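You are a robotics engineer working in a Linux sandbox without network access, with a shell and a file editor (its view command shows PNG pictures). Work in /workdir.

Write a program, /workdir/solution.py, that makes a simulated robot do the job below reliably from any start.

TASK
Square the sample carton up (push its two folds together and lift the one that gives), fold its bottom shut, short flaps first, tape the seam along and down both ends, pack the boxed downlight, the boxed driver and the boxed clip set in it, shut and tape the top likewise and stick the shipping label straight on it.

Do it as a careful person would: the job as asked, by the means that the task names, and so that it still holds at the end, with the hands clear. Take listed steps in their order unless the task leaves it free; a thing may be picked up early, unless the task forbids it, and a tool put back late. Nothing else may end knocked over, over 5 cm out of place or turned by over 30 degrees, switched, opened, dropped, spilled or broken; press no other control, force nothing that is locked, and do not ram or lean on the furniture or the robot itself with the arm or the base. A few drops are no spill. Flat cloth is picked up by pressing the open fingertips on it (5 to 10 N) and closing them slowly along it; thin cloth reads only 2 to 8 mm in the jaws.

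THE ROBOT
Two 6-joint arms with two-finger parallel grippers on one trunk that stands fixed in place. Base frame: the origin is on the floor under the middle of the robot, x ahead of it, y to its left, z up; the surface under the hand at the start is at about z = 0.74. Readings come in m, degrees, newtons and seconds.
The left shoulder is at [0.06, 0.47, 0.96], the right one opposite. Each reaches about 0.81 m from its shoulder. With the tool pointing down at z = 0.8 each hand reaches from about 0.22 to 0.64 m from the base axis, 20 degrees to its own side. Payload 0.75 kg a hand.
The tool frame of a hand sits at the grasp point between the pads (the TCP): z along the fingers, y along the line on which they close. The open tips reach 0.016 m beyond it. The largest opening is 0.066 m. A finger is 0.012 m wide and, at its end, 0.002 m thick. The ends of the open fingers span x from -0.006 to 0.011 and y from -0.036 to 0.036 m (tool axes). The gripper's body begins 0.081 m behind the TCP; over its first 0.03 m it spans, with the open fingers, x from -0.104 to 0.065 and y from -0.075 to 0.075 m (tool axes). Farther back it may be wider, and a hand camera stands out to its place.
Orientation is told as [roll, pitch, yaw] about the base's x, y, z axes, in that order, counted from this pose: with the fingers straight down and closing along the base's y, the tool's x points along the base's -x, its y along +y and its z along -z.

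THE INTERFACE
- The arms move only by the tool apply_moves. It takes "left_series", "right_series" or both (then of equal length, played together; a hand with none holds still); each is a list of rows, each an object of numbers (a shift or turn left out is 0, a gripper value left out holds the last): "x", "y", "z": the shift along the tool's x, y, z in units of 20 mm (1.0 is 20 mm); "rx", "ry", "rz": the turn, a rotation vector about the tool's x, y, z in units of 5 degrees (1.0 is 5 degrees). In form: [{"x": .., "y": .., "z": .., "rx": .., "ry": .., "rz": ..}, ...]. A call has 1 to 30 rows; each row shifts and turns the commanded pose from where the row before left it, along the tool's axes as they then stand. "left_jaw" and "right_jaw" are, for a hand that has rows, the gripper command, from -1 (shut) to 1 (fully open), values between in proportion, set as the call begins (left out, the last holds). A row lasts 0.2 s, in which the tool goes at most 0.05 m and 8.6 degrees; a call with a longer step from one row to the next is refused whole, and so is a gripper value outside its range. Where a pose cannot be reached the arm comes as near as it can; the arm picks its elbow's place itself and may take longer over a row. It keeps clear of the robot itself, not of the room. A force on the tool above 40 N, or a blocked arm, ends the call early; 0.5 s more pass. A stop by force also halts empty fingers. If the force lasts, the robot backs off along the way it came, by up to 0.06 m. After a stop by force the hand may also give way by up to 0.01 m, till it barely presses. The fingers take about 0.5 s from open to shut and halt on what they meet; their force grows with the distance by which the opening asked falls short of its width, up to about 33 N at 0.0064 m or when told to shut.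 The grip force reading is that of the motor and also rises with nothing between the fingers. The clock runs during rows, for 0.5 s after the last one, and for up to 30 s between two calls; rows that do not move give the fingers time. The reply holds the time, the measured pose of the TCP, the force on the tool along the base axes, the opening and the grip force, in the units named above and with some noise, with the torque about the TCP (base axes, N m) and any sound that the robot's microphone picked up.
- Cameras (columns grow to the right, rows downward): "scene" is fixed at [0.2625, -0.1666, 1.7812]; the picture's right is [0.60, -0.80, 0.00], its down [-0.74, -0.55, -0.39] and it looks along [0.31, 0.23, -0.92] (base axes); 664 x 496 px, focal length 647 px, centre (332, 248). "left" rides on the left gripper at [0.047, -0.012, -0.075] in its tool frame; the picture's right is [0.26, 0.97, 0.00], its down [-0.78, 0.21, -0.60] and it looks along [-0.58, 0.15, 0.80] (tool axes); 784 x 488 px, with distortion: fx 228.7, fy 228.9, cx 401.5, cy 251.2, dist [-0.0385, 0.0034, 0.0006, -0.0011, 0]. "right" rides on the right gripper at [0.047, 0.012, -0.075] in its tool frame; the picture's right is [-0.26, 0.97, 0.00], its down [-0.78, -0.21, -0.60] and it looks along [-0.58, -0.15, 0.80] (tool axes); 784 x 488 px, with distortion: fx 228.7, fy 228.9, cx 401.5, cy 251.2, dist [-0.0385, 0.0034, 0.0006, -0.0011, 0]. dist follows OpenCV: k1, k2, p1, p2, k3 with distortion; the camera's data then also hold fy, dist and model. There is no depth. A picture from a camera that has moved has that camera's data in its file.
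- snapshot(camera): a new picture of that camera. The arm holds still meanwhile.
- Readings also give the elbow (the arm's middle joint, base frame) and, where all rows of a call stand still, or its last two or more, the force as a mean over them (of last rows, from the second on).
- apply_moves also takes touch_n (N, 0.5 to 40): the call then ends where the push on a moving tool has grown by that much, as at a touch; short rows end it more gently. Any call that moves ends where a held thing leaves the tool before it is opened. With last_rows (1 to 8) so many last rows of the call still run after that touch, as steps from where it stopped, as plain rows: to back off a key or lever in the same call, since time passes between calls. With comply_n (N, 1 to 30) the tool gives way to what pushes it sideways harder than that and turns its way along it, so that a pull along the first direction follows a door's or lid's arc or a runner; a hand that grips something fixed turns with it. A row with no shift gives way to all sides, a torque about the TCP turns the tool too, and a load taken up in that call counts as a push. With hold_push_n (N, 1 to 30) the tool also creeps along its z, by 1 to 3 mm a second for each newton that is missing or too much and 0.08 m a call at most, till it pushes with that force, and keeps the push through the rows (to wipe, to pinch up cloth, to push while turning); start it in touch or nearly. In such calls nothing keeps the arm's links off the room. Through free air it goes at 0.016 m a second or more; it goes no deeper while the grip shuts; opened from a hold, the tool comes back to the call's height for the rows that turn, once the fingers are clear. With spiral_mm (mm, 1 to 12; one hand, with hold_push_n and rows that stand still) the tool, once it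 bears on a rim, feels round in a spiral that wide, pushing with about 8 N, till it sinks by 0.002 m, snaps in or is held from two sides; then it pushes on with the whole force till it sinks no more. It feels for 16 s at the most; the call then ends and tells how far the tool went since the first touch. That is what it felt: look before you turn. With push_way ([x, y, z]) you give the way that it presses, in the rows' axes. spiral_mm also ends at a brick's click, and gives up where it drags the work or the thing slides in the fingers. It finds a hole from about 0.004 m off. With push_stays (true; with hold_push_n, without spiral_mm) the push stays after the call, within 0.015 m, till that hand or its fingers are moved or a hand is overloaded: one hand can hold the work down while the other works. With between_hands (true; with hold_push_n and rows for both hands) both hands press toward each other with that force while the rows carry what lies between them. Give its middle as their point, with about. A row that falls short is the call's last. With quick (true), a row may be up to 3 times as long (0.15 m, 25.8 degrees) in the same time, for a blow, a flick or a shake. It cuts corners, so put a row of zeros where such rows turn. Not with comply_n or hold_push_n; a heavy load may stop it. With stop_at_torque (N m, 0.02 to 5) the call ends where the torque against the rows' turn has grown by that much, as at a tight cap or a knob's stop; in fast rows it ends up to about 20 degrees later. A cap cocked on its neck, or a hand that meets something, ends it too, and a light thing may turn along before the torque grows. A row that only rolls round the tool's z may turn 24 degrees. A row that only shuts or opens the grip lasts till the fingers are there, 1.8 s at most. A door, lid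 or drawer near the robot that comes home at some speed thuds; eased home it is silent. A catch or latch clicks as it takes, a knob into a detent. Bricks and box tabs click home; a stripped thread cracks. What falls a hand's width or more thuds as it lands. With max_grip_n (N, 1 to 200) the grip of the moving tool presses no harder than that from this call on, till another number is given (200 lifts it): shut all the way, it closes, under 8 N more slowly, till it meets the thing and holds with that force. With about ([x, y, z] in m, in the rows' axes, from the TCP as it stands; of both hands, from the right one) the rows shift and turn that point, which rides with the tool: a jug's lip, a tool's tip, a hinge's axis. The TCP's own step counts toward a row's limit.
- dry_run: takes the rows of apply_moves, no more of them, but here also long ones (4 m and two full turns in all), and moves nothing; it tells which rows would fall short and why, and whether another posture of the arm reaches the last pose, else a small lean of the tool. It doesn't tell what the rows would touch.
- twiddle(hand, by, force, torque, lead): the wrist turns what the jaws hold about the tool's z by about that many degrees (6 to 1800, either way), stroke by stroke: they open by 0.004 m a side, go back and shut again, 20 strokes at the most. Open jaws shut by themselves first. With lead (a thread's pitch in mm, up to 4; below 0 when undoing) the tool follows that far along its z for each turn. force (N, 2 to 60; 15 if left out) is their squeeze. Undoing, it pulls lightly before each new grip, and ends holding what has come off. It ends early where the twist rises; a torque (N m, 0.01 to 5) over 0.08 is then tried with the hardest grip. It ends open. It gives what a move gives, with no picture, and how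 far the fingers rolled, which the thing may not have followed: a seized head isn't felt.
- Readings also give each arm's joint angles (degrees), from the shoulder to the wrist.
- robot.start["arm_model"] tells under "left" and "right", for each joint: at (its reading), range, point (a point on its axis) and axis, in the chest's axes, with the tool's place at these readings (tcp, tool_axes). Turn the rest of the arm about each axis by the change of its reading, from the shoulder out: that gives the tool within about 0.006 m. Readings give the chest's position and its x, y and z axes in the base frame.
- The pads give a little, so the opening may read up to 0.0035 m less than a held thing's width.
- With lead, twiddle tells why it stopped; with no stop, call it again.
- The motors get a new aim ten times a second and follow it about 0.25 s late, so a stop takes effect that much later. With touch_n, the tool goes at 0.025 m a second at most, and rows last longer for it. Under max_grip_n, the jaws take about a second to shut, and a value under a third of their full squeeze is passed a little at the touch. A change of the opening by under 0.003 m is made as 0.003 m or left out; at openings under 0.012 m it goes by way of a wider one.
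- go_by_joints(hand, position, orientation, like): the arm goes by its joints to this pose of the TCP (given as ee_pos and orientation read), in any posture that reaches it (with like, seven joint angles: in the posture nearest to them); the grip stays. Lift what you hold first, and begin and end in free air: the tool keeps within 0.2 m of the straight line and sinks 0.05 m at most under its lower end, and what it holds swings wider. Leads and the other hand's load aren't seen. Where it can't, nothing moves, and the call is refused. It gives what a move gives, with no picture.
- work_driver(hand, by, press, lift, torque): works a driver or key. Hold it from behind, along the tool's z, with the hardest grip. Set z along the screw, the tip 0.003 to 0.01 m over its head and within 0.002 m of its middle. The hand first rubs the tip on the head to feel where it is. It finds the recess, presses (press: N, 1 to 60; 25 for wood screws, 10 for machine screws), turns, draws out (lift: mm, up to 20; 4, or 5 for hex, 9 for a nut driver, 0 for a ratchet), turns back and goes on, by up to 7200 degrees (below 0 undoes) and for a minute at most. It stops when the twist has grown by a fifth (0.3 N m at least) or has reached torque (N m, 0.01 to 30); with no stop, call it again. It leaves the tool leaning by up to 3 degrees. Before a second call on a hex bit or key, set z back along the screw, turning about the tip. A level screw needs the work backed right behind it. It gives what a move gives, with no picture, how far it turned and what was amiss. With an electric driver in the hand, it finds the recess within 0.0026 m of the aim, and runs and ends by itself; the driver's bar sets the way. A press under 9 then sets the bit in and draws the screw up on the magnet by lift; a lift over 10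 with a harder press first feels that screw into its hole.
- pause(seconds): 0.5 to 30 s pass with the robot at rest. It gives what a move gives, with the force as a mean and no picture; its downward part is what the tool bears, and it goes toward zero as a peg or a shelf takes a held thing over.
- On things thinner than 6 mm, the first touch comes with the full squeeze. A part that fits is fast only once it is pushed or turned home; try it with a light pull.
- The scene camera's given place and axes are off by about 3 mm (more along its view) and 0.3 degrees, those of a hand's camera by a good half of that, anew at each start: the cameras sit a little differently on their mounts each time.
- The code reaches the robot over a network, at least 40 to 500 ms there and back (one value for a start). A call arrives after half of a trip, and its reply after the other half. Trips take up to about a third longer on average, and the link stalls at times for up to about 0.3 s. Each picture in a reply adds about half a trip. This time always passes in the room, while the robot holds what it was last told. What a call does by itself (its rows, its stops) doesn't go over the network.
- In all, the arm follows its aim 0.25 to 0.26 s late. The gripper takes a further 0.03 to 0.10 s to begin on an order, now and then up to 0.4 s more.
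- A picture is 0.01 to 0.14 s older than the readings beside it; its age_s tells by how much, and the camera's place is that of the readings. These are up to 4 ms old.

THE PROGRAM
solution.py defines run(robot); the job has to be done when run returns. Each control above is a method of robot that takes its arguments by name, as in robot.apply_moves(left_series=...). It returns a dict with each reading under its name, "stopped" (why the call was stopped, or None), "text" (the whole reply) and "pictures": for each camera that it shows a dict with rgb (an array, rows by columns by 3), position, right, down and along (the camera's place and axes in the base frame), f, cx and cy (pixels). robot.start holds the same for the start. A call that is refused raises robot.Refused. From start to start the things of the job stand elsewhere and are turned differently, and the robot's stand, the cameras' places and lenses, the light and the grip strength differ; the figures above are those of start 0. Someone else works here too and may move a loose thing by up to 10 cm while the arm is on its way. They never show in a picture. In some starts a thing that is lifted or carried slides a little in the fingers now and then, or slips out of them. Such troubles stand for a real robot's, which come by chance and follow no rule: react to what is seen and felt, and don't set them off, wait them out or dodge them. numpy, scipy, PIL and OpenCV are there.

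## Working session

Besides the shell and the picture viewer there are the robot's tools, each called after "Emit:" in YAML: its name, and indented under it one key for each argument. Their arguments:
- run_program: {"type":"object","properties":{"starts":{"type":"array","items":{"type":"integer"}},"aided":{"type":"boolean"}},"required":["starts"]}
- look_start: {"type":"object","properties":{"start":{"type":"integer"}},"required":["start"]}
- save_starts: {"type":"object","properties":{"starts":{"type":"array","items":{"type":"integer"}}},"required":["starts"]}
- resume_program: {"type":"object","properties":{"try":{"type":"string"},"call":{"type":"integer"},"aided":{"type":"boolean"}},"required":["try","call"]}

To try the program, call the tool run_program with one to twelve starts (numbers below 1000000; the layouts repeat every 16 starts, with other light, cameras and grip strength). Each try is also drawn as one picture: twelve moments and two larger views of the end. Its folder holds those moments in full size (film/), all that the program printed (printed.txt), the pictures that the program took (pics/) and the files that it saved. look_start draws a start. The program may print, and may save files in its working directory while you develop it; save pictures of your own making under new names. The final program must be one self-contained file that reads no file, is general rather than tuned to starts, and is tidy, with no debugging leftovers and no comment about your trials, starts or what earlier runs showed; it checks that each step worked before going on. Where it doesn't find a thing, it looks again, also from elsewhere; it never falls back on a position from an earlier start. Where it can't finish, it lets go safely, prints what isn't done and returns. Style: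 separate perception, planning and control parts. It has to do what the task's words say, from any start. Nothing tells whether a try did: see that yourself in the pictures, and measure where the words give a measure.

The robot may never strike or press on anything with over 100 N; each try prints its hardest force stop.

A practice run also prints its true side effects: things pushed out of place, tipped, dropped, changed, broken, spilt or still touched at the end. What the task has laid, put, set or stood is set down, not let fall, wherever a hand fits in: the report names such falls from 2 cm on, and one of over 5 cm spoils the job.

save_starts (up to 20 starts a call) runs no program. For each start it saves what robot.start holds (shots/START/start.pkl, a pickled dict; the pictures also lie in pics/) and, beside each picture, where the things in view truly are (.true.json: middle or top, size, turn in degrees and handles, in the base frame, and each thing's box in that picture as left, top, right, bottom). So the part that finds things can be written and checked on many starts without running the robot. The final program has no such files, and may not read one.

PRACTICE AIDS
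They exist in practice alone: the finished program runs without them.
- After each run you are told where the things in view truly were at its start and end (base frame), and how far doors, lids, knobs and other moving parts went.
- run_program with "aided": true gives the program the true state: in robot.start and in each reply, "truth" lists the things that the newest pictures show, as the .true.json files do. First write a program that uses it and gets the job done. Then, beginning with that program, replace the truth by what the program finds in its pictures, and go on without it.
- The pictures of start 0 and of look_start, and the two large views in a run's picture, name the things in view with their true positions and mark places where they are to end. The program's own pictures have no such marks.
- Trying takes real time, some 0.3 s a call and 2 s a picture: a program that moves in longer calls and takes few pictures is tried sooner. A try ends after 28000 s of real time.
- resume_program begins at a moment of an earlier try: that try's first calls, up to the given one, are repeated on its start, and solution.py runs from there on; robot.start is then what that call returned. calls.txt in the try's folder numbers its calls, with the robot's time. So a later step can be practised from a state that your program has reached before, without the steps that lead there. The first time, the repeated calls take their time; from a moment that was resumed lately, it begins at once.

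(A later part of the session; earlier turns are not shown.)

```bash
cd /workdir; sed -n 1,206p dev/src/60_job.py; echo ......; sed -n 505,770p dev/src/60_job.py
```

```text
# ======================================================================================
# The job
# ======================================================================================

def columns(pairs):
    """Pairs of frames as the paths of the two hands."""
    return dict(zip(HANDS, map(list, zip(*pairs))))


def placed(frame, pairs):
    return columns([(frame @ left, frame @ right) for left, right in pairs])


def place_of(frame):
    return np.r_[frame.origin[:2], frame.yaw]


class Job:
    """The steps of the job, and what is known of the things. A step may be begun anew after a trouble."""

    def __init__(self, robot):
        self.rig = Rig(robot)
        self.left, self.right = self.rig.left, self.rig.right
        self.scene = self.work = self.carton = None
        self.expected = []
        self.box_grip = self.gun_home = self.gun_lift = self.hang = self.label_grip = None

    def steps(self):
        return [("finding the things", self.learn_arms),
                ("making room", self.make_room),
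                ("squaring the carton up", self.square_up),
                ("standing it up", self.stand_up),
                ("folding the bottom's short flaps", self.fold_short_flaps),
                ("shutting and taping the bottom", self.seal),
                ("turning the carton over", self.turn_over),
                *[("packing the " + name, partial(self.pack, name)) for name in BOX_SIZES],
                ("folding the top's short flaps", self.fold_short_flaps),
                ("shutting and taping the top", self.seal),
                ("laying the label on", self.lay_label),
                ("pressing the label on", self.press_label)]

    # ---- troubles

    def persist(self, step, hands=HANDS, tries=3):
        """Does a step. After a trouble it lets go with these hands, looks at the carton, and begins anew."""
        for tried in range(1, tries + 1):
            try:
                if tried > 1 and self.scene:
                    self.see_carton()
                return step()
            except Exception as trouble:
                DEV.trouble(self)  #dev
                print("Trouble:", trouble)
                for hand in hands[::-1]:
                    self.let_go(hand)
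                if tried == tries:
                    raise

    def let_go(self, hand):
        """Puts back what a hand still holds, opens it, backs it off and parks it."""
        rig, arm = self.rig, self.rig.arms[hand]
        with suppress(Trouble):
            if arm.load == "tape gun" and arm.opening > 0.012:
                self.put_gun_back()
            elif arm.load in BOX_SIZES and arm.opening > 0.02:
                rig.move(**{hand: [arm.aim.shifted(Z * max(0.0, TABLE + 0.26 - arm.aim.origin[2]))]}, speed=0.08)
                self.set_down(hand, self.scene.boxes[arm.load], above=0.2)
        arm.unload()
        if not arm.parked:
            with suppress(Trouble):
                rig.grip(hand, min(WIDEST, arm.opening + 0.015))
                rig.move(**{hand: [arm.aim.pushing().shifted(0.01 * Z - 0.04 * arm.aim.axes[:, 2])]}, speed=0.05)
            with suppress(Trouble):
                self.park(hand)

    # ---- getting about

    def park(self, *hands):
        """Takes the hands up and out to their own sides."""
        for arm in (self.rig.arms[hand] for hand in hands if not self.rig.arms[hand].parked):
            home = self.rig.calibration.true_tcp(arm.hand, PARKED) @ arm.tool
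            raised = arm.aim.pushing().shifted(Z * max(0.0, 1.06 - arm.aim.origin[2]))
            aside = raised.shifted((home.origin - raised.origin) * [0.5, 0.7, 0])
            paths = ([raised, home], [home]) if arm.planned[4] > 0 else ()
            for path in (*paths, [raised, aside], [aside], [raised]):
                if arm.can_hurry(path):
                    self.rig.move(**{arm.hand: path}, speed=FAST)
                    break
            self.rig.swing(arm.hand, PARKED)

    def approach(self, hand, path, opening=None):
        """Takes a hand to the first frame of a path, high in free air, in a posture that suits all of it."""
        arm, jaws = self.rig.arms[hand], None if opening is None else {hand: opening}
        top = max(arm.aim.origin[2], path[0].origin[2])
        way = [frame.pushing().shifted(Z * (top - frame.origin[2])) for frame in (arm.aim, path[0])]
        if not arm.can_hurry(way + path[:1], path):
            self.park(hand)
            way = [path[0]]
            if not arm.can_hurry(path[:1], path):
                self.rig.swing(hand, arm.posture_for(path))
        self.rig.move(**{hand: way + path[:1]}, speed=FAST, jaws=jaws)

    # ---- looking

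    def tour(self, hand, poses):
        """The views of a parked hand from those of the poses that it reaches."""
        views = []
        for pose in poses:
            if self.rig.arms[hand].can_hurry([pose]):
                self.rig.move(**{hand: [pose]}, speed=FAST, jaws={hand: WIDEST})
                views.append(self.rig.look(hand))
        self.park(hand)
        return views

    def search(self, what, find, near, views=None):
        """What find() makes of the views. Where that is nothing, the parked hands look again from elsewhere."""
        views = views or self.rig.look_around()
        found = find(views)
        for hand in sorted(HANDS, key=lambda hand: -SIDE[hand] * near[1]):
            if found is None and self.rig.arms[hand].parked:
                DEV.log("ELSEWHERE", what, hand, getattr(DEV, "fits", ""))  #dev
                views += self.tour(hand, lookouts(hand, near))
                found = find(views)
        if found is None:
            raise Trouble(f"the {what} is not to be seen")
        return found

    def see_flat_carton(self):
        find = partial(find_flat_carton, near=place_of(self.carton.frame), screen=self.scene.obstacles())
        place = self.search("flat carton", find, self.carton.frame.origin)
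        self.carton = flat_carton(*place)
        DEV.carton(self, "flat")  #dev
        return place

    def see_carton(self):
        """Looks whether the carton has become as expected or is as it was, and how it stands."""
        guesses = self.expected + [self.carton]
        DEV.guessed(self, guesses)  #dev
        find = partial(find_carton, guesses=guesses, screen=self.scene.obstacles())
        self.carton, self.expected = self.search("carton", find, guesses[0].frame.origin), []
        DEV.carton(self, "seen " + DEV.fits)  #dev

    def see_box(self, name, views=None):
        def find(views):
            return (find_box(views, name, place_of(known.frame), known.floor, screen)
                    or find_box(views, name, screen=screen))

        known, screen = self.scene.boxes[name], self.scene.obstacles(but=name) + self.carton.solids()
        box = self.search(name, find, known.frame.origin, views)
        box.frame = box.frame.turned(turn(Z, 180 * (box.frame.axes[:, 0] @ known.frame.axes[:, 0] < 0)))
        self.scene.boxes[name] = box
        DEV.things("est %s %.0f" % ((box.frame.origin * 1000).round(), box.frame.yaw), name)  #dev
        return box

    def see_gun(self, views=None):
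        def find(views):
            return find_gun(views, place_of(self.scene.gun), screen) or find_gun(views, screen=screen)

        screen = self.scene.obstacles(but="gun") + self.carton.solids()
        self.scene.gun = self.search("tape gun", find, self.scene.gun.origin, views)
        DEV.things("est %s %.0f" % ((self.scene.gun.origin * 1000).round(), self.scene.gun.yaw), "gun")  #dev
        return self.scene.gun

    def see_held_gun(self):
        """Looks how the gun hangs in the hand, and makes its roller the tool."""
        arm = self.right
        fit = fit_held_gun(self.rig.look("right"), self.rig.look("scene"), arm.tcp @ GUN_GRIP.inverse(), self.hang)
        DEV.log("   in hand", fit.numbers * [1e3, 1e3, 1e3, 1, 1, 1], fit.matched, fit.expected)  #dev
        if arm.opening < 0.012:
            raise Trouble("the tape gun is not in the hand")
        if fit.share > 0.33:
            self.hang = fit.numbers
        arm.tool = gun_as_tool(self.hang)

    def see_label(self, near, views=None):
        find = partial(find_laid_label, near=near, screen=self.carton.solids())
        label = self.search("label", find, near.origin, views)
        DEV.things("est %s %.1f" % ((label.origin * 1000).round(), label.yaw), "shipping")  #dev
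        return label

    def learn_arms(self):
        """Finds out where the hands truly are from many views of the flat carton, and finds the things."""
        rig = self.rig
        views = [rig.look("scene")]
        for hand in HANDS:
            rig.swing(hand, PARKED)
        views += rig.look_around()
        rig.calibration.learn_tints(views)
        place = guess_flat_carton([rig.calibration.correct(view) for view in views])
        for hand in HANDS:
            views += self.tour(hand, calibration_tour(hand, np.r_[place[:2], TABLE]))
        place, shares = calibrate(rig.calibration, views, place)
        DEV.log("cal", place * [1000, 1000, 1], (np.array(shares) * 100).astype(int), *[rig.calibration.of_arm(h)[0] for h in HANDS])  #dev
        if sorted(shares)[3] < 0.55:
            raise Trouble("the views of the carton do not agree")
        self.carton = flat_carton(*place)
        DEV.carton(self, "flat")  #dev
        left, right = (np.array([0.45, y, TABLE]) for y in (0.25, -0.35))
        self.scene = Scene(*find_table(views), self.search("label", find_label, right, views),
                           self.search("tape gun", find_gun, right, views),
                           {name: self.search(name, partial(find_box, name=name), left, views) for name in BOX_SIZES})
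        DEV.log("table", self.scene.front, self.scene.left, self.scene.leaflet.origin * 1000)  #dev

    # ---- making room
......

    def check_shut(self):
        if min(self.carton.upper[LONG]) < 80:
            self.expected = [self.carton.with_flaps(90, 90, 45, 45)]
            raise Trouble("the long flaps are not shut")

    # ---- taping

    def seal(self):
        """Shuts the long flaps and tapes them."""
        if self.left.parked:
            self.fold_long_flaps()
            DEV.here(self, "tape")  #dev
        self.persist(self.tape_seam, ("right",), 2)
        self.persist(self.return_gun, ("right",))
        self.expected = [self.carton.with_flaps(90, 90, *long) for long in ((90, 90), (45, 90), (90, 45), (45, 45))]
        self.see_carton()
        self.check_shut()

    def plan_gun_lift(self):
        def spare(lift):
            path = lift.taking()
            return max((self.right.spare(path, joints) for joints in self.right.postures(path[0])[1:]), default=0.0)

        lifts = (GunLift(self.scene.gun, *lean, sweep) for lean in GUN_LEANS for sweep in GUN_SWEEPS)
        lift = first_good(lifts, spare, 6.0)
        DEV.log("   lift", lift.lean, lift.pitch, lift.sweep, spare(lift))  #dev
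        if spare(lift) < 1 or self.scene.gun.axes[2, 2] < 0:
            raise OutOfReach("the tape gun lies so that it cannot be taken")
        return lift

    def take_gun(self):
        """Takes the gun by its handle, with the wrist flipped."""
        rig, arm, known = self.rig, self.right, self.see_gun()
        rig.swing("right", arm.postures(self.plan_gun_lift().grip(0.13))[1])
        rig.grip("right", WIDEST)
        if norm(self.see_gun(rig.look_around("right")).origin - known.origin) > 0.015:
            raise Trouble("the tape gun has been moved")
        lift = self.gun_lift = self.plan_gun_lift()
        rig.move(right=[lift.grip(0.13), lift.grip(0.06)], settle=True, jaws={"right": GUN_OPENING})
        rig.move(right=[lift.grip()] * 3, speed=0.06)
        DEV.hands(self, "at gun")  #dev
        rig.grip("right", 0.0)
        self.gun_home, self.hang, arm.tool = self.gun_home or lift.gun, lift.hang, gun_as_tool(lift.hang, 90)
        arm.load, arm.weight, arm.weight_centre = "tape gun", GUN_WEIGHT, GUN_GRIP.local(GUN_BALANCE)
        rig.move(right=lift.rollers(), speed=0.1)
        self.see_held_gun()

    def return_gun(self):
        """Sees to it that the gun lies where it was taken from."""
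        def is_home():
            return norm(self.gun_home.offset_to(self.see_gun()) / ([0.035] * 3 + [22] * 3)) < 1

        if not self.right.load:
            if is_home():
                return
            self.take_gun()
        self.put_gun_back()
        self.park("right")
        if not is_home():
            raise Trouble("the tape gun does not lie in its place")

    def put_gun_back(self):
        rig, arm, lift = self.rig, self.right, replace(self.gun_lift, gun=self.gun_home)
        away = [self.carton.frame @ roller for roller in plan_leaving_seam()]
        ahead = self.carton.frame.local(arm.aim.origin)
        if ahead[1] < 0.1:
            rise = arm.aim.pushing().shifted(Z * max(0.0, LID + 0.04 - ahead[2]))
            rig.move(right=[rise] + away[1 if ahead[0] > 0 else 2:])
        self.see_held_gun()
        DEV.gun(self, "back")  #dev
        arm.tool = FINGERTIP
        ways = (replace(lift, sweep=sweep, lean=lift.lean + more).laying(self.hang) for more in (0, 4) for sweep in GUN_SWEEPS)
        path = first_good(ways, arm.spare, 4.0)
        DEV.log("   lay", arm.spare(path))  #dev
        rig.move(right=path[:2], settle=True)
        rig.move(right=path[2:], speed=0.06)
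        self.scene.gun = lift.gun
        arm.unload()
        rig.move(right=[arm.aim] * 2)
        rig.grip("right", GUN_OPENING)
        rig.move(right=[arm.aim.shifted(0.13 * Z).turned(turn(lift.gun.axes[:, 0], 6) @ turn(lift.gun.axes[:, 1], -6))])

    def tape_wall(self, end):
        """Runs the roller along an end wall, and presses harder wherever the tape is not heard to unroll."""
        rig, stops = self.rig, WALL_STOPS[end]
        for drift in WALL_DRIFTS[end]:
            self.see_held_gun()
            frame, pry = self.carton.frame @ Frame(-drift * Y), 9
            z = min(stops[0], -0.012)
            rig.move(right=[frame @ on_wall(end, z, gap=0.008)], speed=0.05, settle=True)
            DEV.gun(self, "ready")  #dev
            rig.heard.clear()
            rig.move(right=[frame @ on_wall(end, z, 0, 4.5)], speed=0.04)
            for count, z in enumerate(stops, 1):
                for pry in range(pry, 25, 3):
                    rig.move(right=[frame @ on_wall(end, z, pry, 4.5)] * 2, speed=0.03)
                    if rig.times_heard("rip") >= count:
                        break
                DEV.gun(self, "z %.0f pry %d rips %d" % (z * 1000, pry, rig.times_heard("rip")))  #dev
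                if not rig.times_heard("rip"):
                    break
                pry = max(pry, 15)
            rig.move(right=[frame @ on_wall(end, z, pry / 3, gap=0.01)], speed=0.05)
            self.see_held_gun()
            if rig.times_heard("rip"):
                return
        raise Trouble("the tape does not take")

    def tape_top(self):
        """Runs the roller along the seam. The left hand gives way to it once the tape holds the flaps."""
        rig, arm, frame = self.rig, self.right, self.carton.frame
        rig.heard.clear()
        rig.move(right=[frame @ on_top(-END - 0.012, gap=0.012, slope=95), frame @ on_top(0.014 - END, gap=0.012)], speed=0.08)
        self.see_held_gun()
        rig.move(right=[frame @ on_top(0.014 - END, gap=0.008)], speed=0.05, settle=True)
        seam = frame.shifted(-Z * rig.press(-Z, right=frame @ on_top(0.014 - END, 9))["right"])
        DEV.gun(self, "on top")  #dev
        rig.move(right=[seam @ on_top(-0.04, 9)], speed=0.03)
        DEV.gun(self, "third rips %d" % rig.times_heard("rip"))  #dev
        rig.move(left=[frame @ holding_seam(0).shifted([0.01, 0, 0.02]), frame @ holding_aside(up=0.02)], settle=True)
        rig.press(-Z, left=frame @ holding_aside(8))
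        rig.move(right=[seam @ on_top(END - 0.04, 9)], speed=0.03)
        height = arm.aim.origin[2]
        self.see_held_gun()
        seam = seam.shifted(Z * (arm.aim.origin[2] - height))
        rig.move(right=[seam @ on_top(END - 0.002, 9)], speed=0.03)
        DEV.gun(self, "end rips %d" % rig.times_heard("rip"))  #dev
        rig.move(right=[frame @ on_top(END - 0.002, gap=0.01)], speed=0.05)

    def tape_seam(self):
        """Tapes the shut flaps that the left hand holds: up one end, along the seam and down the other end."""
        rig, frame = self.rig, self.carton.frame
        self.take_gun()
        rig.move(right=[frame @ on_wall(-1, z, gap=gap) for z, gap in ((0.03, 0.04), (-0.045, 0.015))])
        self.tape_wall(-1)
        self.tape_top()
        rig.move(left=[self.left.aim.pushing(-18 * Z)], speed=0.03)
        rig.move(right=[frame @ on_wall(1, z, gap=gap) for z, gap in ((0.018, 0.0), (0.0, 0.01))], speed=0.08)
        self.tape_wall(1)
        rig.move(right=[frame @ plan_leaving_seam()[0]], speed=0.08)
        rig.move(left=[frame @ holding_aside(up=up) for up in (0.0, 0.06)])
        self.park("left")

    # ---- packing

    def pack(self, name):
        """Packs a box, unless it has slipped into the carton already, and sees that it is in there."""
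        if seen_inside(self.rig.look_around(), self.carton, name) < 0.3:
            self.place_carton(choose_packing_place(self.scene), 180)
            self.put_in(name, *self.plan_putting_in(name))
            inside = seen_inside(self.rig.look_around("left"), self.carton, name)
            DEV.things("inside %.2f" % inside, "boxed")  #dev
            self.park("left")
            if inside < 0.3:
                raise Trouble(f"the {name} is not to be seen in the carton")
        del self.scene.boxes[name]

    def plan_putting_in(self, name):
        """The grip on a box and its turn in the carton. A box that does not lie handy is first set so."""
        for _ in range(3):
            plan = plan_packing(self.see_box(name), name, self.carton, self.scene.obstacles(but=name) + self.carton.solids())
            if plan:
                return plan
            zone = Solids([block([-0.17, -0.15, -0.1], [0.17, 0.15, 0.1])]).placed(self.carton.frame)
            if not (self.set_aside(name, zone) or self.draw_in(name)):
                break
            self.park("left")
        raise OutOfReach(f"the {name} cannot be taken so that it goes into the carton")

    def put_in(self, name, grip, turned):
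        rig = self.rig
        self.pick_box("left", name, grip)
        rig.move(left=[over_carton(self.left.aim)])
        self.see_carton()
        size = self.scene.boxes[name].size
        way_in = plan_way_in(self.carton, berth(self.carton, name, size, turned) @ grip)
        rig.move(left=carrying("left", self.left.aim, way_in[0], size, grip))
        rig.move(left=way_in[1:2], speed=0.06, settle=True)
        rig.move(left=way_in[2:], speed=0.04)
        DEV.peek(self, "in", name)  #dev
        rig.grip("left", size[1] + 0.007)
        self.left.unload()
        rig.move(left=way_in[2:3], speed=0.05)
        if name == "downlight":
            shove = plan_shoving(self.carton, way_in[-1])
            rig.move(left=shove[:1], speed=0.05)
            rig.move(left=shove[1:], speed=0.04, jaws={"left": 0.0})
            way_in = plan_way_in(self.carton, shove[-1])
        rig.move(left=way_in[1::-1], speed=0.08)

    # ---- the label

    def take_label(self):
        """Peels the label off its feeder, and makes the hinge of its pinched third the tool."""
        rig, arm = self.rig, self.right
        grip = self.label_grip = plan_label_grip(arm, self.scene, self.carton)
        lay = [frame @ grip.tips for frame in grip.laying(self.carton.frame @ LABEL_PLACE)]
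        self.approach("right", grip.taking(self.scene.label) + grip.peeling(self.scene.label) + lay, LABEL_OPENING)
        known, self.scene.label = self.scene.label, self.see_label(self.scene.label, rig.look_around("right"))
        if norm(self.scene.label.origin - known.origin) > 0.015:
            raise Trouble("the label has been moved")
        take = grip.taking(self.scene.label)
        rig.move(right=take[:3], speed=0.1, settle=True)
        rig.move(right=take[3:], speed=0.04, settle=True)
        DEV.peek(self, "at label", "shipping")  #dev
        rig.grip("right", 0.0)
        rig.move(right=grip.peeling(self.scene.label), speed=0.04)
        arm.tool = FINGERTIP @ grip.tips.inverse()

    def lay_label(self):
        """Lays the label along the carton's top, beside the seam. The left hand holds it there while the right one leaves."""
        rig, arm = self.rig, self.right
        self.take_label()
        self.see_carton()
        grip, place = self.label_grip, self.carton.frame @ LABEL_PLACE
        lay = grip.laying(place)
        rig.move(right=lay[:2], speed=0.1, settle=True)
        find = partial(fit_held_label, held=arm.pose, droops=LABEL_DROOPS, screen=self.carton.solids())
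        arm.tool = arm.tcp.inverse() @ self.search("label in the hand", find, place.origin)
        DEV.things("held, goal %s %.1f" % ((place.origin * 1000).round(), place.yaw), "shipping")  #dev
        rig.move(right=lay[1:2], speed=0.04, settle=True)
        rig.move(right=lay[2:], speed=0.02)
        arm.unload()
        self.dab(place, [(THIRD, 0.0), (0.01, 0.0), (0.028, 0.0)])
        rig.grip("right", 0.012)
        leave = grip.leaving(arm.aim)
        rig.move(right=leave[:2], speed=0.02)
        DEV.peek(self, "out", "shipping")  #dev
        rig.move(right=leave[2:])
        self.park("right")

    def press_label(self):
        self.dab(self.carton.frame @ LABEL_PLACE, [(x * THIRD, y) for y in (0.0, 0.024, -0.024) for x in (0, -1.1, 1.1)])
        self.rig.move(left=[self.left.aim.pushing().shifted(0.07 * Z)])
        self.park("left")
        self.see_carton()
        label = self.see_label(self.carton.frame @ LABEL_PLACE)
        if abs(wrap(label.yaw - self.carton.frame.yaw, 180)) > 8:
            raise Trouble("the label lies askew")

    def dab(self, label, spots):
        """Presses the left fingertips on one spot of the label after another, and stays on the last."""
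        rig = self.rig
        if self.left.parked:
            self.approach("left", [dabbing(label, *spots[0], up=0.08), dabbing(label, THIRD), dabbing(label, -THIRD)], 0.0)
        else:
            rig.move(left=[self.left.aim.pushing().shifted(0.012 * Z)], speed=0.04)
        rig.move(left=[dabbing(label, *spots[0], up=0.012)], settle=True)
        label = label.shifted(-Z * rig.press(-Z, left=dabbing(label, *spots[0], 8))["left"])
        path = [self.left.aim]
        for spot in spots[1:]:
            path += [path[-1].pushing().shifted(0.01 * Z), dabbing(label, *spot, up=0.01)] + [dabbing(label, *spot, 8)] * 3
        rig.move(left=path[1:], speed=0.04)


def run(robot):
    job = Job(robot)
    steps = job.steps()
    for done, (_, step) in enumerate(steps):
        try:
            job.persist(step)
        except Exception:
            print("Not done:", "; ".join(words for words, _ in steps[done:]))
            return
    print("The carton is packed, taped and labelled.")
```

```bash
cd /workdir; cat dev/src/50_control.py
```

```text
# ======================================================================================
# Control
# ======================================================================================

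ROW_TIME, MOST_ROWS, FAST = 0.2, 30, 0.24


class Arm:
    """One arm: where it truly is, where it is meant to be, and the command that gets it there.

    The joints are springs with friction. A command therefore lies beyond the aim by what they give
    under the arm's weight, the load and the force to exert, plus a trim learnt in free air.
    """
    STIFFNESS = np.array([88.0, 250.0, 245.0, 58.0, 100.0, 35.0])
    STICTION = np.array([0.23, 0.49, 0.43, 0.11, 0.09, 0.22])
    SAG_AT_WRIST = np.array([0.0, 1.45, 1.25, 0.0, 0.0, 0.0])
    SAG_AT_TCP = np.array([0.0, 0.65, 0.8, 2.4, 1.6, 0.0])

    def __init__(self, hand, calibration, reply):
        self.hand, self.calibration = hand, calibration
        self.trim, self.heading = np.zeros(6), np.zeros(6)
        self.note(reply)
        self.give_up_aim()
        self.unload()

    def unload(self):
        self.tool, self.load, self.weight, self.weight_centre = FINGERTIP, None, 0.0, ZERO

    def note(self, reply):
        """Takes in the readings. The pose is read more finely than the joints, and so refines them."""
        axes = Rotation.from_euler("xyz", reply[self.hand + "_orientation"], degrees=True).as_matrix() @ DOWN
        self.reading = Frame(reply[self.hand + "_ee_pos"], axes)
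        joints = np.delete(reply[self.hand + "_joint angles"], 2)
        posture = Posture(self.hand, joints)
        miss = posture.tcp.offset_to(self.reading)
        scale = np.array([1e4] * 3 + [math.degrees(20)] * 3)
        slope = posture.jacobian(posture.tcp.origin) * scale[:, None] * math.radians(1)
        miss = np.r_[miss[:3], np.radians(miss[3:])] * scale
        self.joints = joints + np.linalg.solve(slope.T @ slope + np.eye(6) / 0.05 ** 2, slope.T @ miss)
        self.opening = reply[self.hand + "_opening"]
        self.force = np.array(reply[self.hand + "_wrist_force"])
        self.torque = np.array(reply[self.hand + "_ft_torque"])

    def give_up_aim(self):
        self.command, self.planned, self.push, self.twist = self.reading, self.joints, ZERO, ZERO

    @property
    def parked(self):
        return norm(self.planned - PARKED) < 5

    @property
    def tcp(self):
        return self.calibration.true_tcp(self.hand, self.joints)

    @property
    def pose(self):
        return self.tcp @ self.tool

    @property
    def aim(self):
        return (self.calibration.true_tcp(self.hand, self.planned) @ self.tool).pushing(self.push, self.twist)

    def course(self, frames, start=None, margin=1.0):
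        """The joint readings at which the tool stands in each of some closely spaced frames."""
        offsets, foot, _ = self.calibration.of_arm(self.hand)
        tcps = [(frame @ self.tool.inverse()).shifted(-foot) for frame in frames]
        start = self.planned if start is None else start
        return [joints - offsets for joints in trace(self.hand, start + offsets, tcps, margin)]

    def spare(self, frames, start=None):
        """The least that the joints keep from their stops, and the wrist from straight, along a path."""
        try:
            path = ([self.aim] if start is None else []) + list(frames)
            course = self.course(densify([path], 0.03)[0], start, -30)
        except OutOfReach:
            return -math.inf
        bend = np.sign((self.planned if start is None else start)[4])
        offsets = self.calibration.of_arm(self.hand)[0]
        return min(min(joint_margin(joints), joint_margin(joints + offsets), bend * joints[4]) for joints in course)

    def can_follow(self, frames, margin=4.0):
        return self.spare(frames) >= margin

    def can_hurry(self, way, then=()):
        """Whether the tool can go a way fast with no sudden swing of a joint, and then follow a path."""
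        try:
            course = self.course(densify([[self.aim] + way], FAST * ROW_TIME)[0])
        except OutOfReach:
            return False
        return np.abs(np.diff([self.planned] + course, axis=0)).max() < 35 and self.can_follow(way + list(then))

    def postures(self, frame):
        """The joint readings that put the tool in a frame: with the wrist bent as usual, and flipped."""
        offsets, foot, _ = self.calibration.of_arm(self.hand)
        return [joints - offsets for joints in joint_solutions(self.hand, (frame @ self.tool.inverse()).shifted(-foot))]

    def best_spare(self, frames):
        return max((self.spare(frames[:1] + frames, joints) for joints in self.postures(frames[0])), default=-math.inf)

    def posture_for(self, frames):
        """The joint readings at the first frame from which the arm follows the rest with most to spare."""
        path = list(frames[:1]) + list(frames)
        options = [(self.spare(path, joints), joints) for joints in self.postures(path[0])]
        spare, joints = max(options, key=lambda option: option[0], default=(0.0, None))
        DEV.log("   postures", options) if spare < 1 else None  #dev
        if spare < 1:
            raise OutOfReach(f"no posture of the {self.hand} arm suits the path from {np.round(path[0].origin, 2)}")
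        return joints

    def springs(self, joints, push, twist):
        """By how much the joints give under the load and while the tool exerts a force and a torque."""
        posture = Posture(self.hand, joints + self.calibration.of_arm(self.hand)[0])
        torque = posture.jacobian((posture.tcp @ self.tool).origin).T @ np.r_[push, twist]
        torque += self.weight * posture.jacobian(posture.tcp.at(self.weight_centre))[2]
        return (np.degrees(torque / self.STIFFNESS) + self.SAG_AT_WRIST * posture.jacobian(posture.wrist)[2]
                + self.SAG_AT_TCP * posture.jacobian(posture.tcp.origin)[2])

    def lead(self, joints, push=ZERO, twist=ZERO):
        """Makes these joints the aim, and gives the joints to command for it."""
        sprung = joints + self.springs(joints, push, twist)
        step = sprung - self.planned - self.springs(self.planned, self.push, self.twist)
        self.heading = np.where(np.abs(step) > 0.02, np.sign(step), self.heading)
        self.planned, self.push, self.twist = joints, push, twist
        led = sprung + self.STICTION * self.heading + self.trim
        self.led = np.clip(led, *JOINT_RANGES.T)  #dev
        return np.clip(led, *JOINT_RANGES.T)

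    def correct(self):
        """Trims away what the arm now misses its aim by. For free air only."""
        miss = self.planned - self.joints
        self.trim = np.clip(self.trim + 0.9 * miss, -2.0, 2.0)
        self.heading = np.where(np.abs(miss) > 0.03, np.sign(miss), self.heading)

    def row(self, command):
        change = Frame().offset_to(self.command.inverse() @ command)
        self.command = command
        return dict(zip(("x", "y", "z", "rx", "ry", "rz"), map(float, change / ([0.02] * 3 + [5.0] * 3))))


class Rig:
    """Both arms and the cameras. All moves are given as true frames of the hands' tools."""

    def __init__(self, robot):
        self.robot, self.calibration = robot, Calibration()
        self.arms = {hand: Arm(hand, self.calibration, robot.start) for hand in HANDS}
        self.left, self.right = self.arms.values()
        self.heard, self.at_rest = [], True

    def call(self, name, **arguments):
        try:
            reply = getattr(self.robot, name)(**arguments)
        except self.robot.Refused as refusal:
            raise OutOfReach(str(refusal)) from refusal
        for arm in self.arms.values():
            arm.note(reply)
        self.at_rest = name == "pause"
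        if reply.get("heard"):
            self.heard.append(str(reply["heard"]))
        return reply

    def times_heard(self, sound):
        return sum(heard.count(sound) for heard in self.heard)

    def look(self, camera):
        if not self.at_rest:
            self.wait(0.9)
        picture = self.robot.snapshot(camera=camera)["pictures"][camera]
        view = View(camera, picture, {hand: (arm.joints, arm.opening) for hand, arm in self.arms.items()})
        DEV.saw(self, view)  #dev
        return self.calibration.correct(view)

    def look_around(self, *hands):
        """Views from the scene camera, from the parked hands and from the named ones."""
        return [self.look(camera) for camera in ("scene",) + HANDS
                if camera not in HANDS or camera in hands or self.arms[camera].parked]

    def wait(self, seconds):
        while seconds > 0:
            self.call("pause", seconds=min(seconds, 30))
            seconds -= 30

    def move(self, speed=0.15, settle=False, jaws=None, **paths):
        """Takes each named hand's tool through its frames, the hands in step. Jaws are given as openings."""
        arms = [self.arms[hand] for hand in paths]
        dense = densify([[arm.aim] + list(paths[arm.hand]) for arm in arms], speed * ROW_TIME)
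        courses = [arm.course(frames) for arm, frames in zip(arms, dense)]
        commands = [[Posture(arm.hand, arm.lead(joints, frame.push, frame.twist)).tcp for joints, frame in zip(course, frames)]
                    for arm, course, frames in zip(arms, courses, dense)]
        self.play(arms, [rest + rest[-1:] * (3 if settle else 1) for rest in commands], jaws or {})
        DEV.moved(self, arms, settle)  #dev
        if settle:
            self.settle(*paths)

    def play(self, arms, commands, jaws):
        """Sends commanded poses as rows. It goes on where only something has slid off a hand that carries nothing."""
        while commands[0]:
            commands, done = densify([[arm.command] + rest for arm, rest in zip(arms, commands)], 0.048, 8.2), MOST_ROWS
            series = {arm.hand + "_series": [arm.row(command) for command in rest[:done]] for arm, rest in zip(arms, commands)}
            series.update({hand + "_jaw": 2 * opening / WIDEST - 1 for hand, opening in jaws.items()})
            stop = self.call("apply_moves", **series)["stopped"]
            slid = stop and re.search(r"row (\d+) \((\w+) hand\): the held thing left", stop)
            if slid and self.arms[slid[2]] in arms and not self.arms[slid[2]].load:
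                done = int(slid[1]) - 1
                self.take_up(arms)
            else:
                self.check(stop, arms)
            commands = [rest[done:] for rest in commands]

    def take_up(self, moving):
        """A stop drops the commands of both arms. One that stood pressing on something does so again."""
        for arm in self.arms.values():
            dropped, arm.command = arm.command, arm.reading
            if arm not in moving and arm.push.any():
                self.call("apply_moves", **{arm.hand + "_series": [
                    arm.row(command) for command in densify([[arm.reading, dropped, dropped]], 0.01)[0]]})

    def check(self, stop, moving):
        if stop:
            self.take_up(moving)
            for arm in moving:
                arm.give_up_aim()
            raise Trouble(f"a move was stopped: {stop}")

    def settle(self, *hands):
        """Brings hands that stand in free air onto their aims."""
        for most in (0.025, 0.012, 0.012):
            misses = {arm: arm.pose.offset_to(arm.aim) for arm in map(self.arms.get, hands)}
            off = [arm for arm, miss in misses.items() if norm(miss[:3]) > 0.001 or norm(miss[3:]) > 1]
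            for arm in off:
                DEV.log("   SETTLE", arm.hand, most, misses[arm][:3] * 1000, arm.force) if norm(misses[arm][:3]) > 0.5 * most else None  #dev
                if norm(misses[arm][:3]) > most:
                    arm.trim = np.zeros(6)
                    raise Trouble(f"the {arm.hand} hand is held up by something")
                arm.correct()
            if off:
                self.move(**{arm.hand: [arm.aim] * 3 for arm in off})

    def press(self, way, **aims):
        """Brings tools up against surfaces with their aims' forces; gives how much farther that way each one lay.
        The force rises at the last, so that friction in the joints does not eat it up if the surface gives."""
        farther = dict.fromkeys(aims, 0.0)
        for _ in range(2):
            self.move(**{hand: [aim.shifted(farther[hand] * way).pushing(aim.push - ease * way) for ease in (2, 0, 0)]
                         for hand, aim in aims.items()}, speed=0.02)
            farther = {hand: (self.arms[hand].pose.origin - aim.origin) @ way for hand, aim in aims.items()}
        return farther

    def swing(self, hand, joints):
        """Takes an arm to these joint readings by its joints, which may bend the wrist the other way.
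        Where the robot finds no way there, it goes in stages."""
        try:
            self.go_by_joints(self.arms[hand], joints)
        except OutOfReach:
            for stage in np.linspace(self.arms[hand].joints, joints, 4)[1:]:
                self.go_by_joints(self.arms[hand], stage)

    def go_by_joints(self, arm, joints):
        arm.trim = np.zeros(6)
        led = arm.lead(np.array(joints, float))
        command = Posture(arm.hand, led).tcp
        orientation = Rotation.from_matrix(command.axes @ DOWN).as_euler("xyz", degrees=True)
        try:
            reply = self.call("go_by_joints", hand=arm.hand, position=command.origin.tolist(),
                              orientation=orientation.tolist(), like=np.insert(led, 2, 0.0).tolist())
        except OutOfReach:
            arm.planned = arm.joints
            raise
        arm.command = command
        self.check(reply["stopped"], [arm])

    def grip(self, hand, opening):
        """Sets the jaws and waits for them."""
        self.call("apply_moves", **{hand + "_series": [{}] * 4, hand + "_jaw": 2 * opening / WIDEST - 1})
```

```bash
cd /workdir; cat dev/l.sh; for s in 7 2; do echo "== $s"; dev/l.sh 091_start$s 0 3000 "G \|in hand\|before tape\|TROUBLE" 150 | cut -c1-150; done
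```

```text
#!/bin/bash
# l.sh RUN from to [pattern] [width]
grep -v postures /workdir/runs/$1/log.txt | sed -E 's/np.float64//g; s/ +/ /g; s/\[ /[/g; s/ \]/]/g' | awk -F/ -v a=$2 -v b=$3 '$1>=a && $1<=b' | grep -E "${4:-.}" | cut -c1-${5:-220}
== 7
== 2
```

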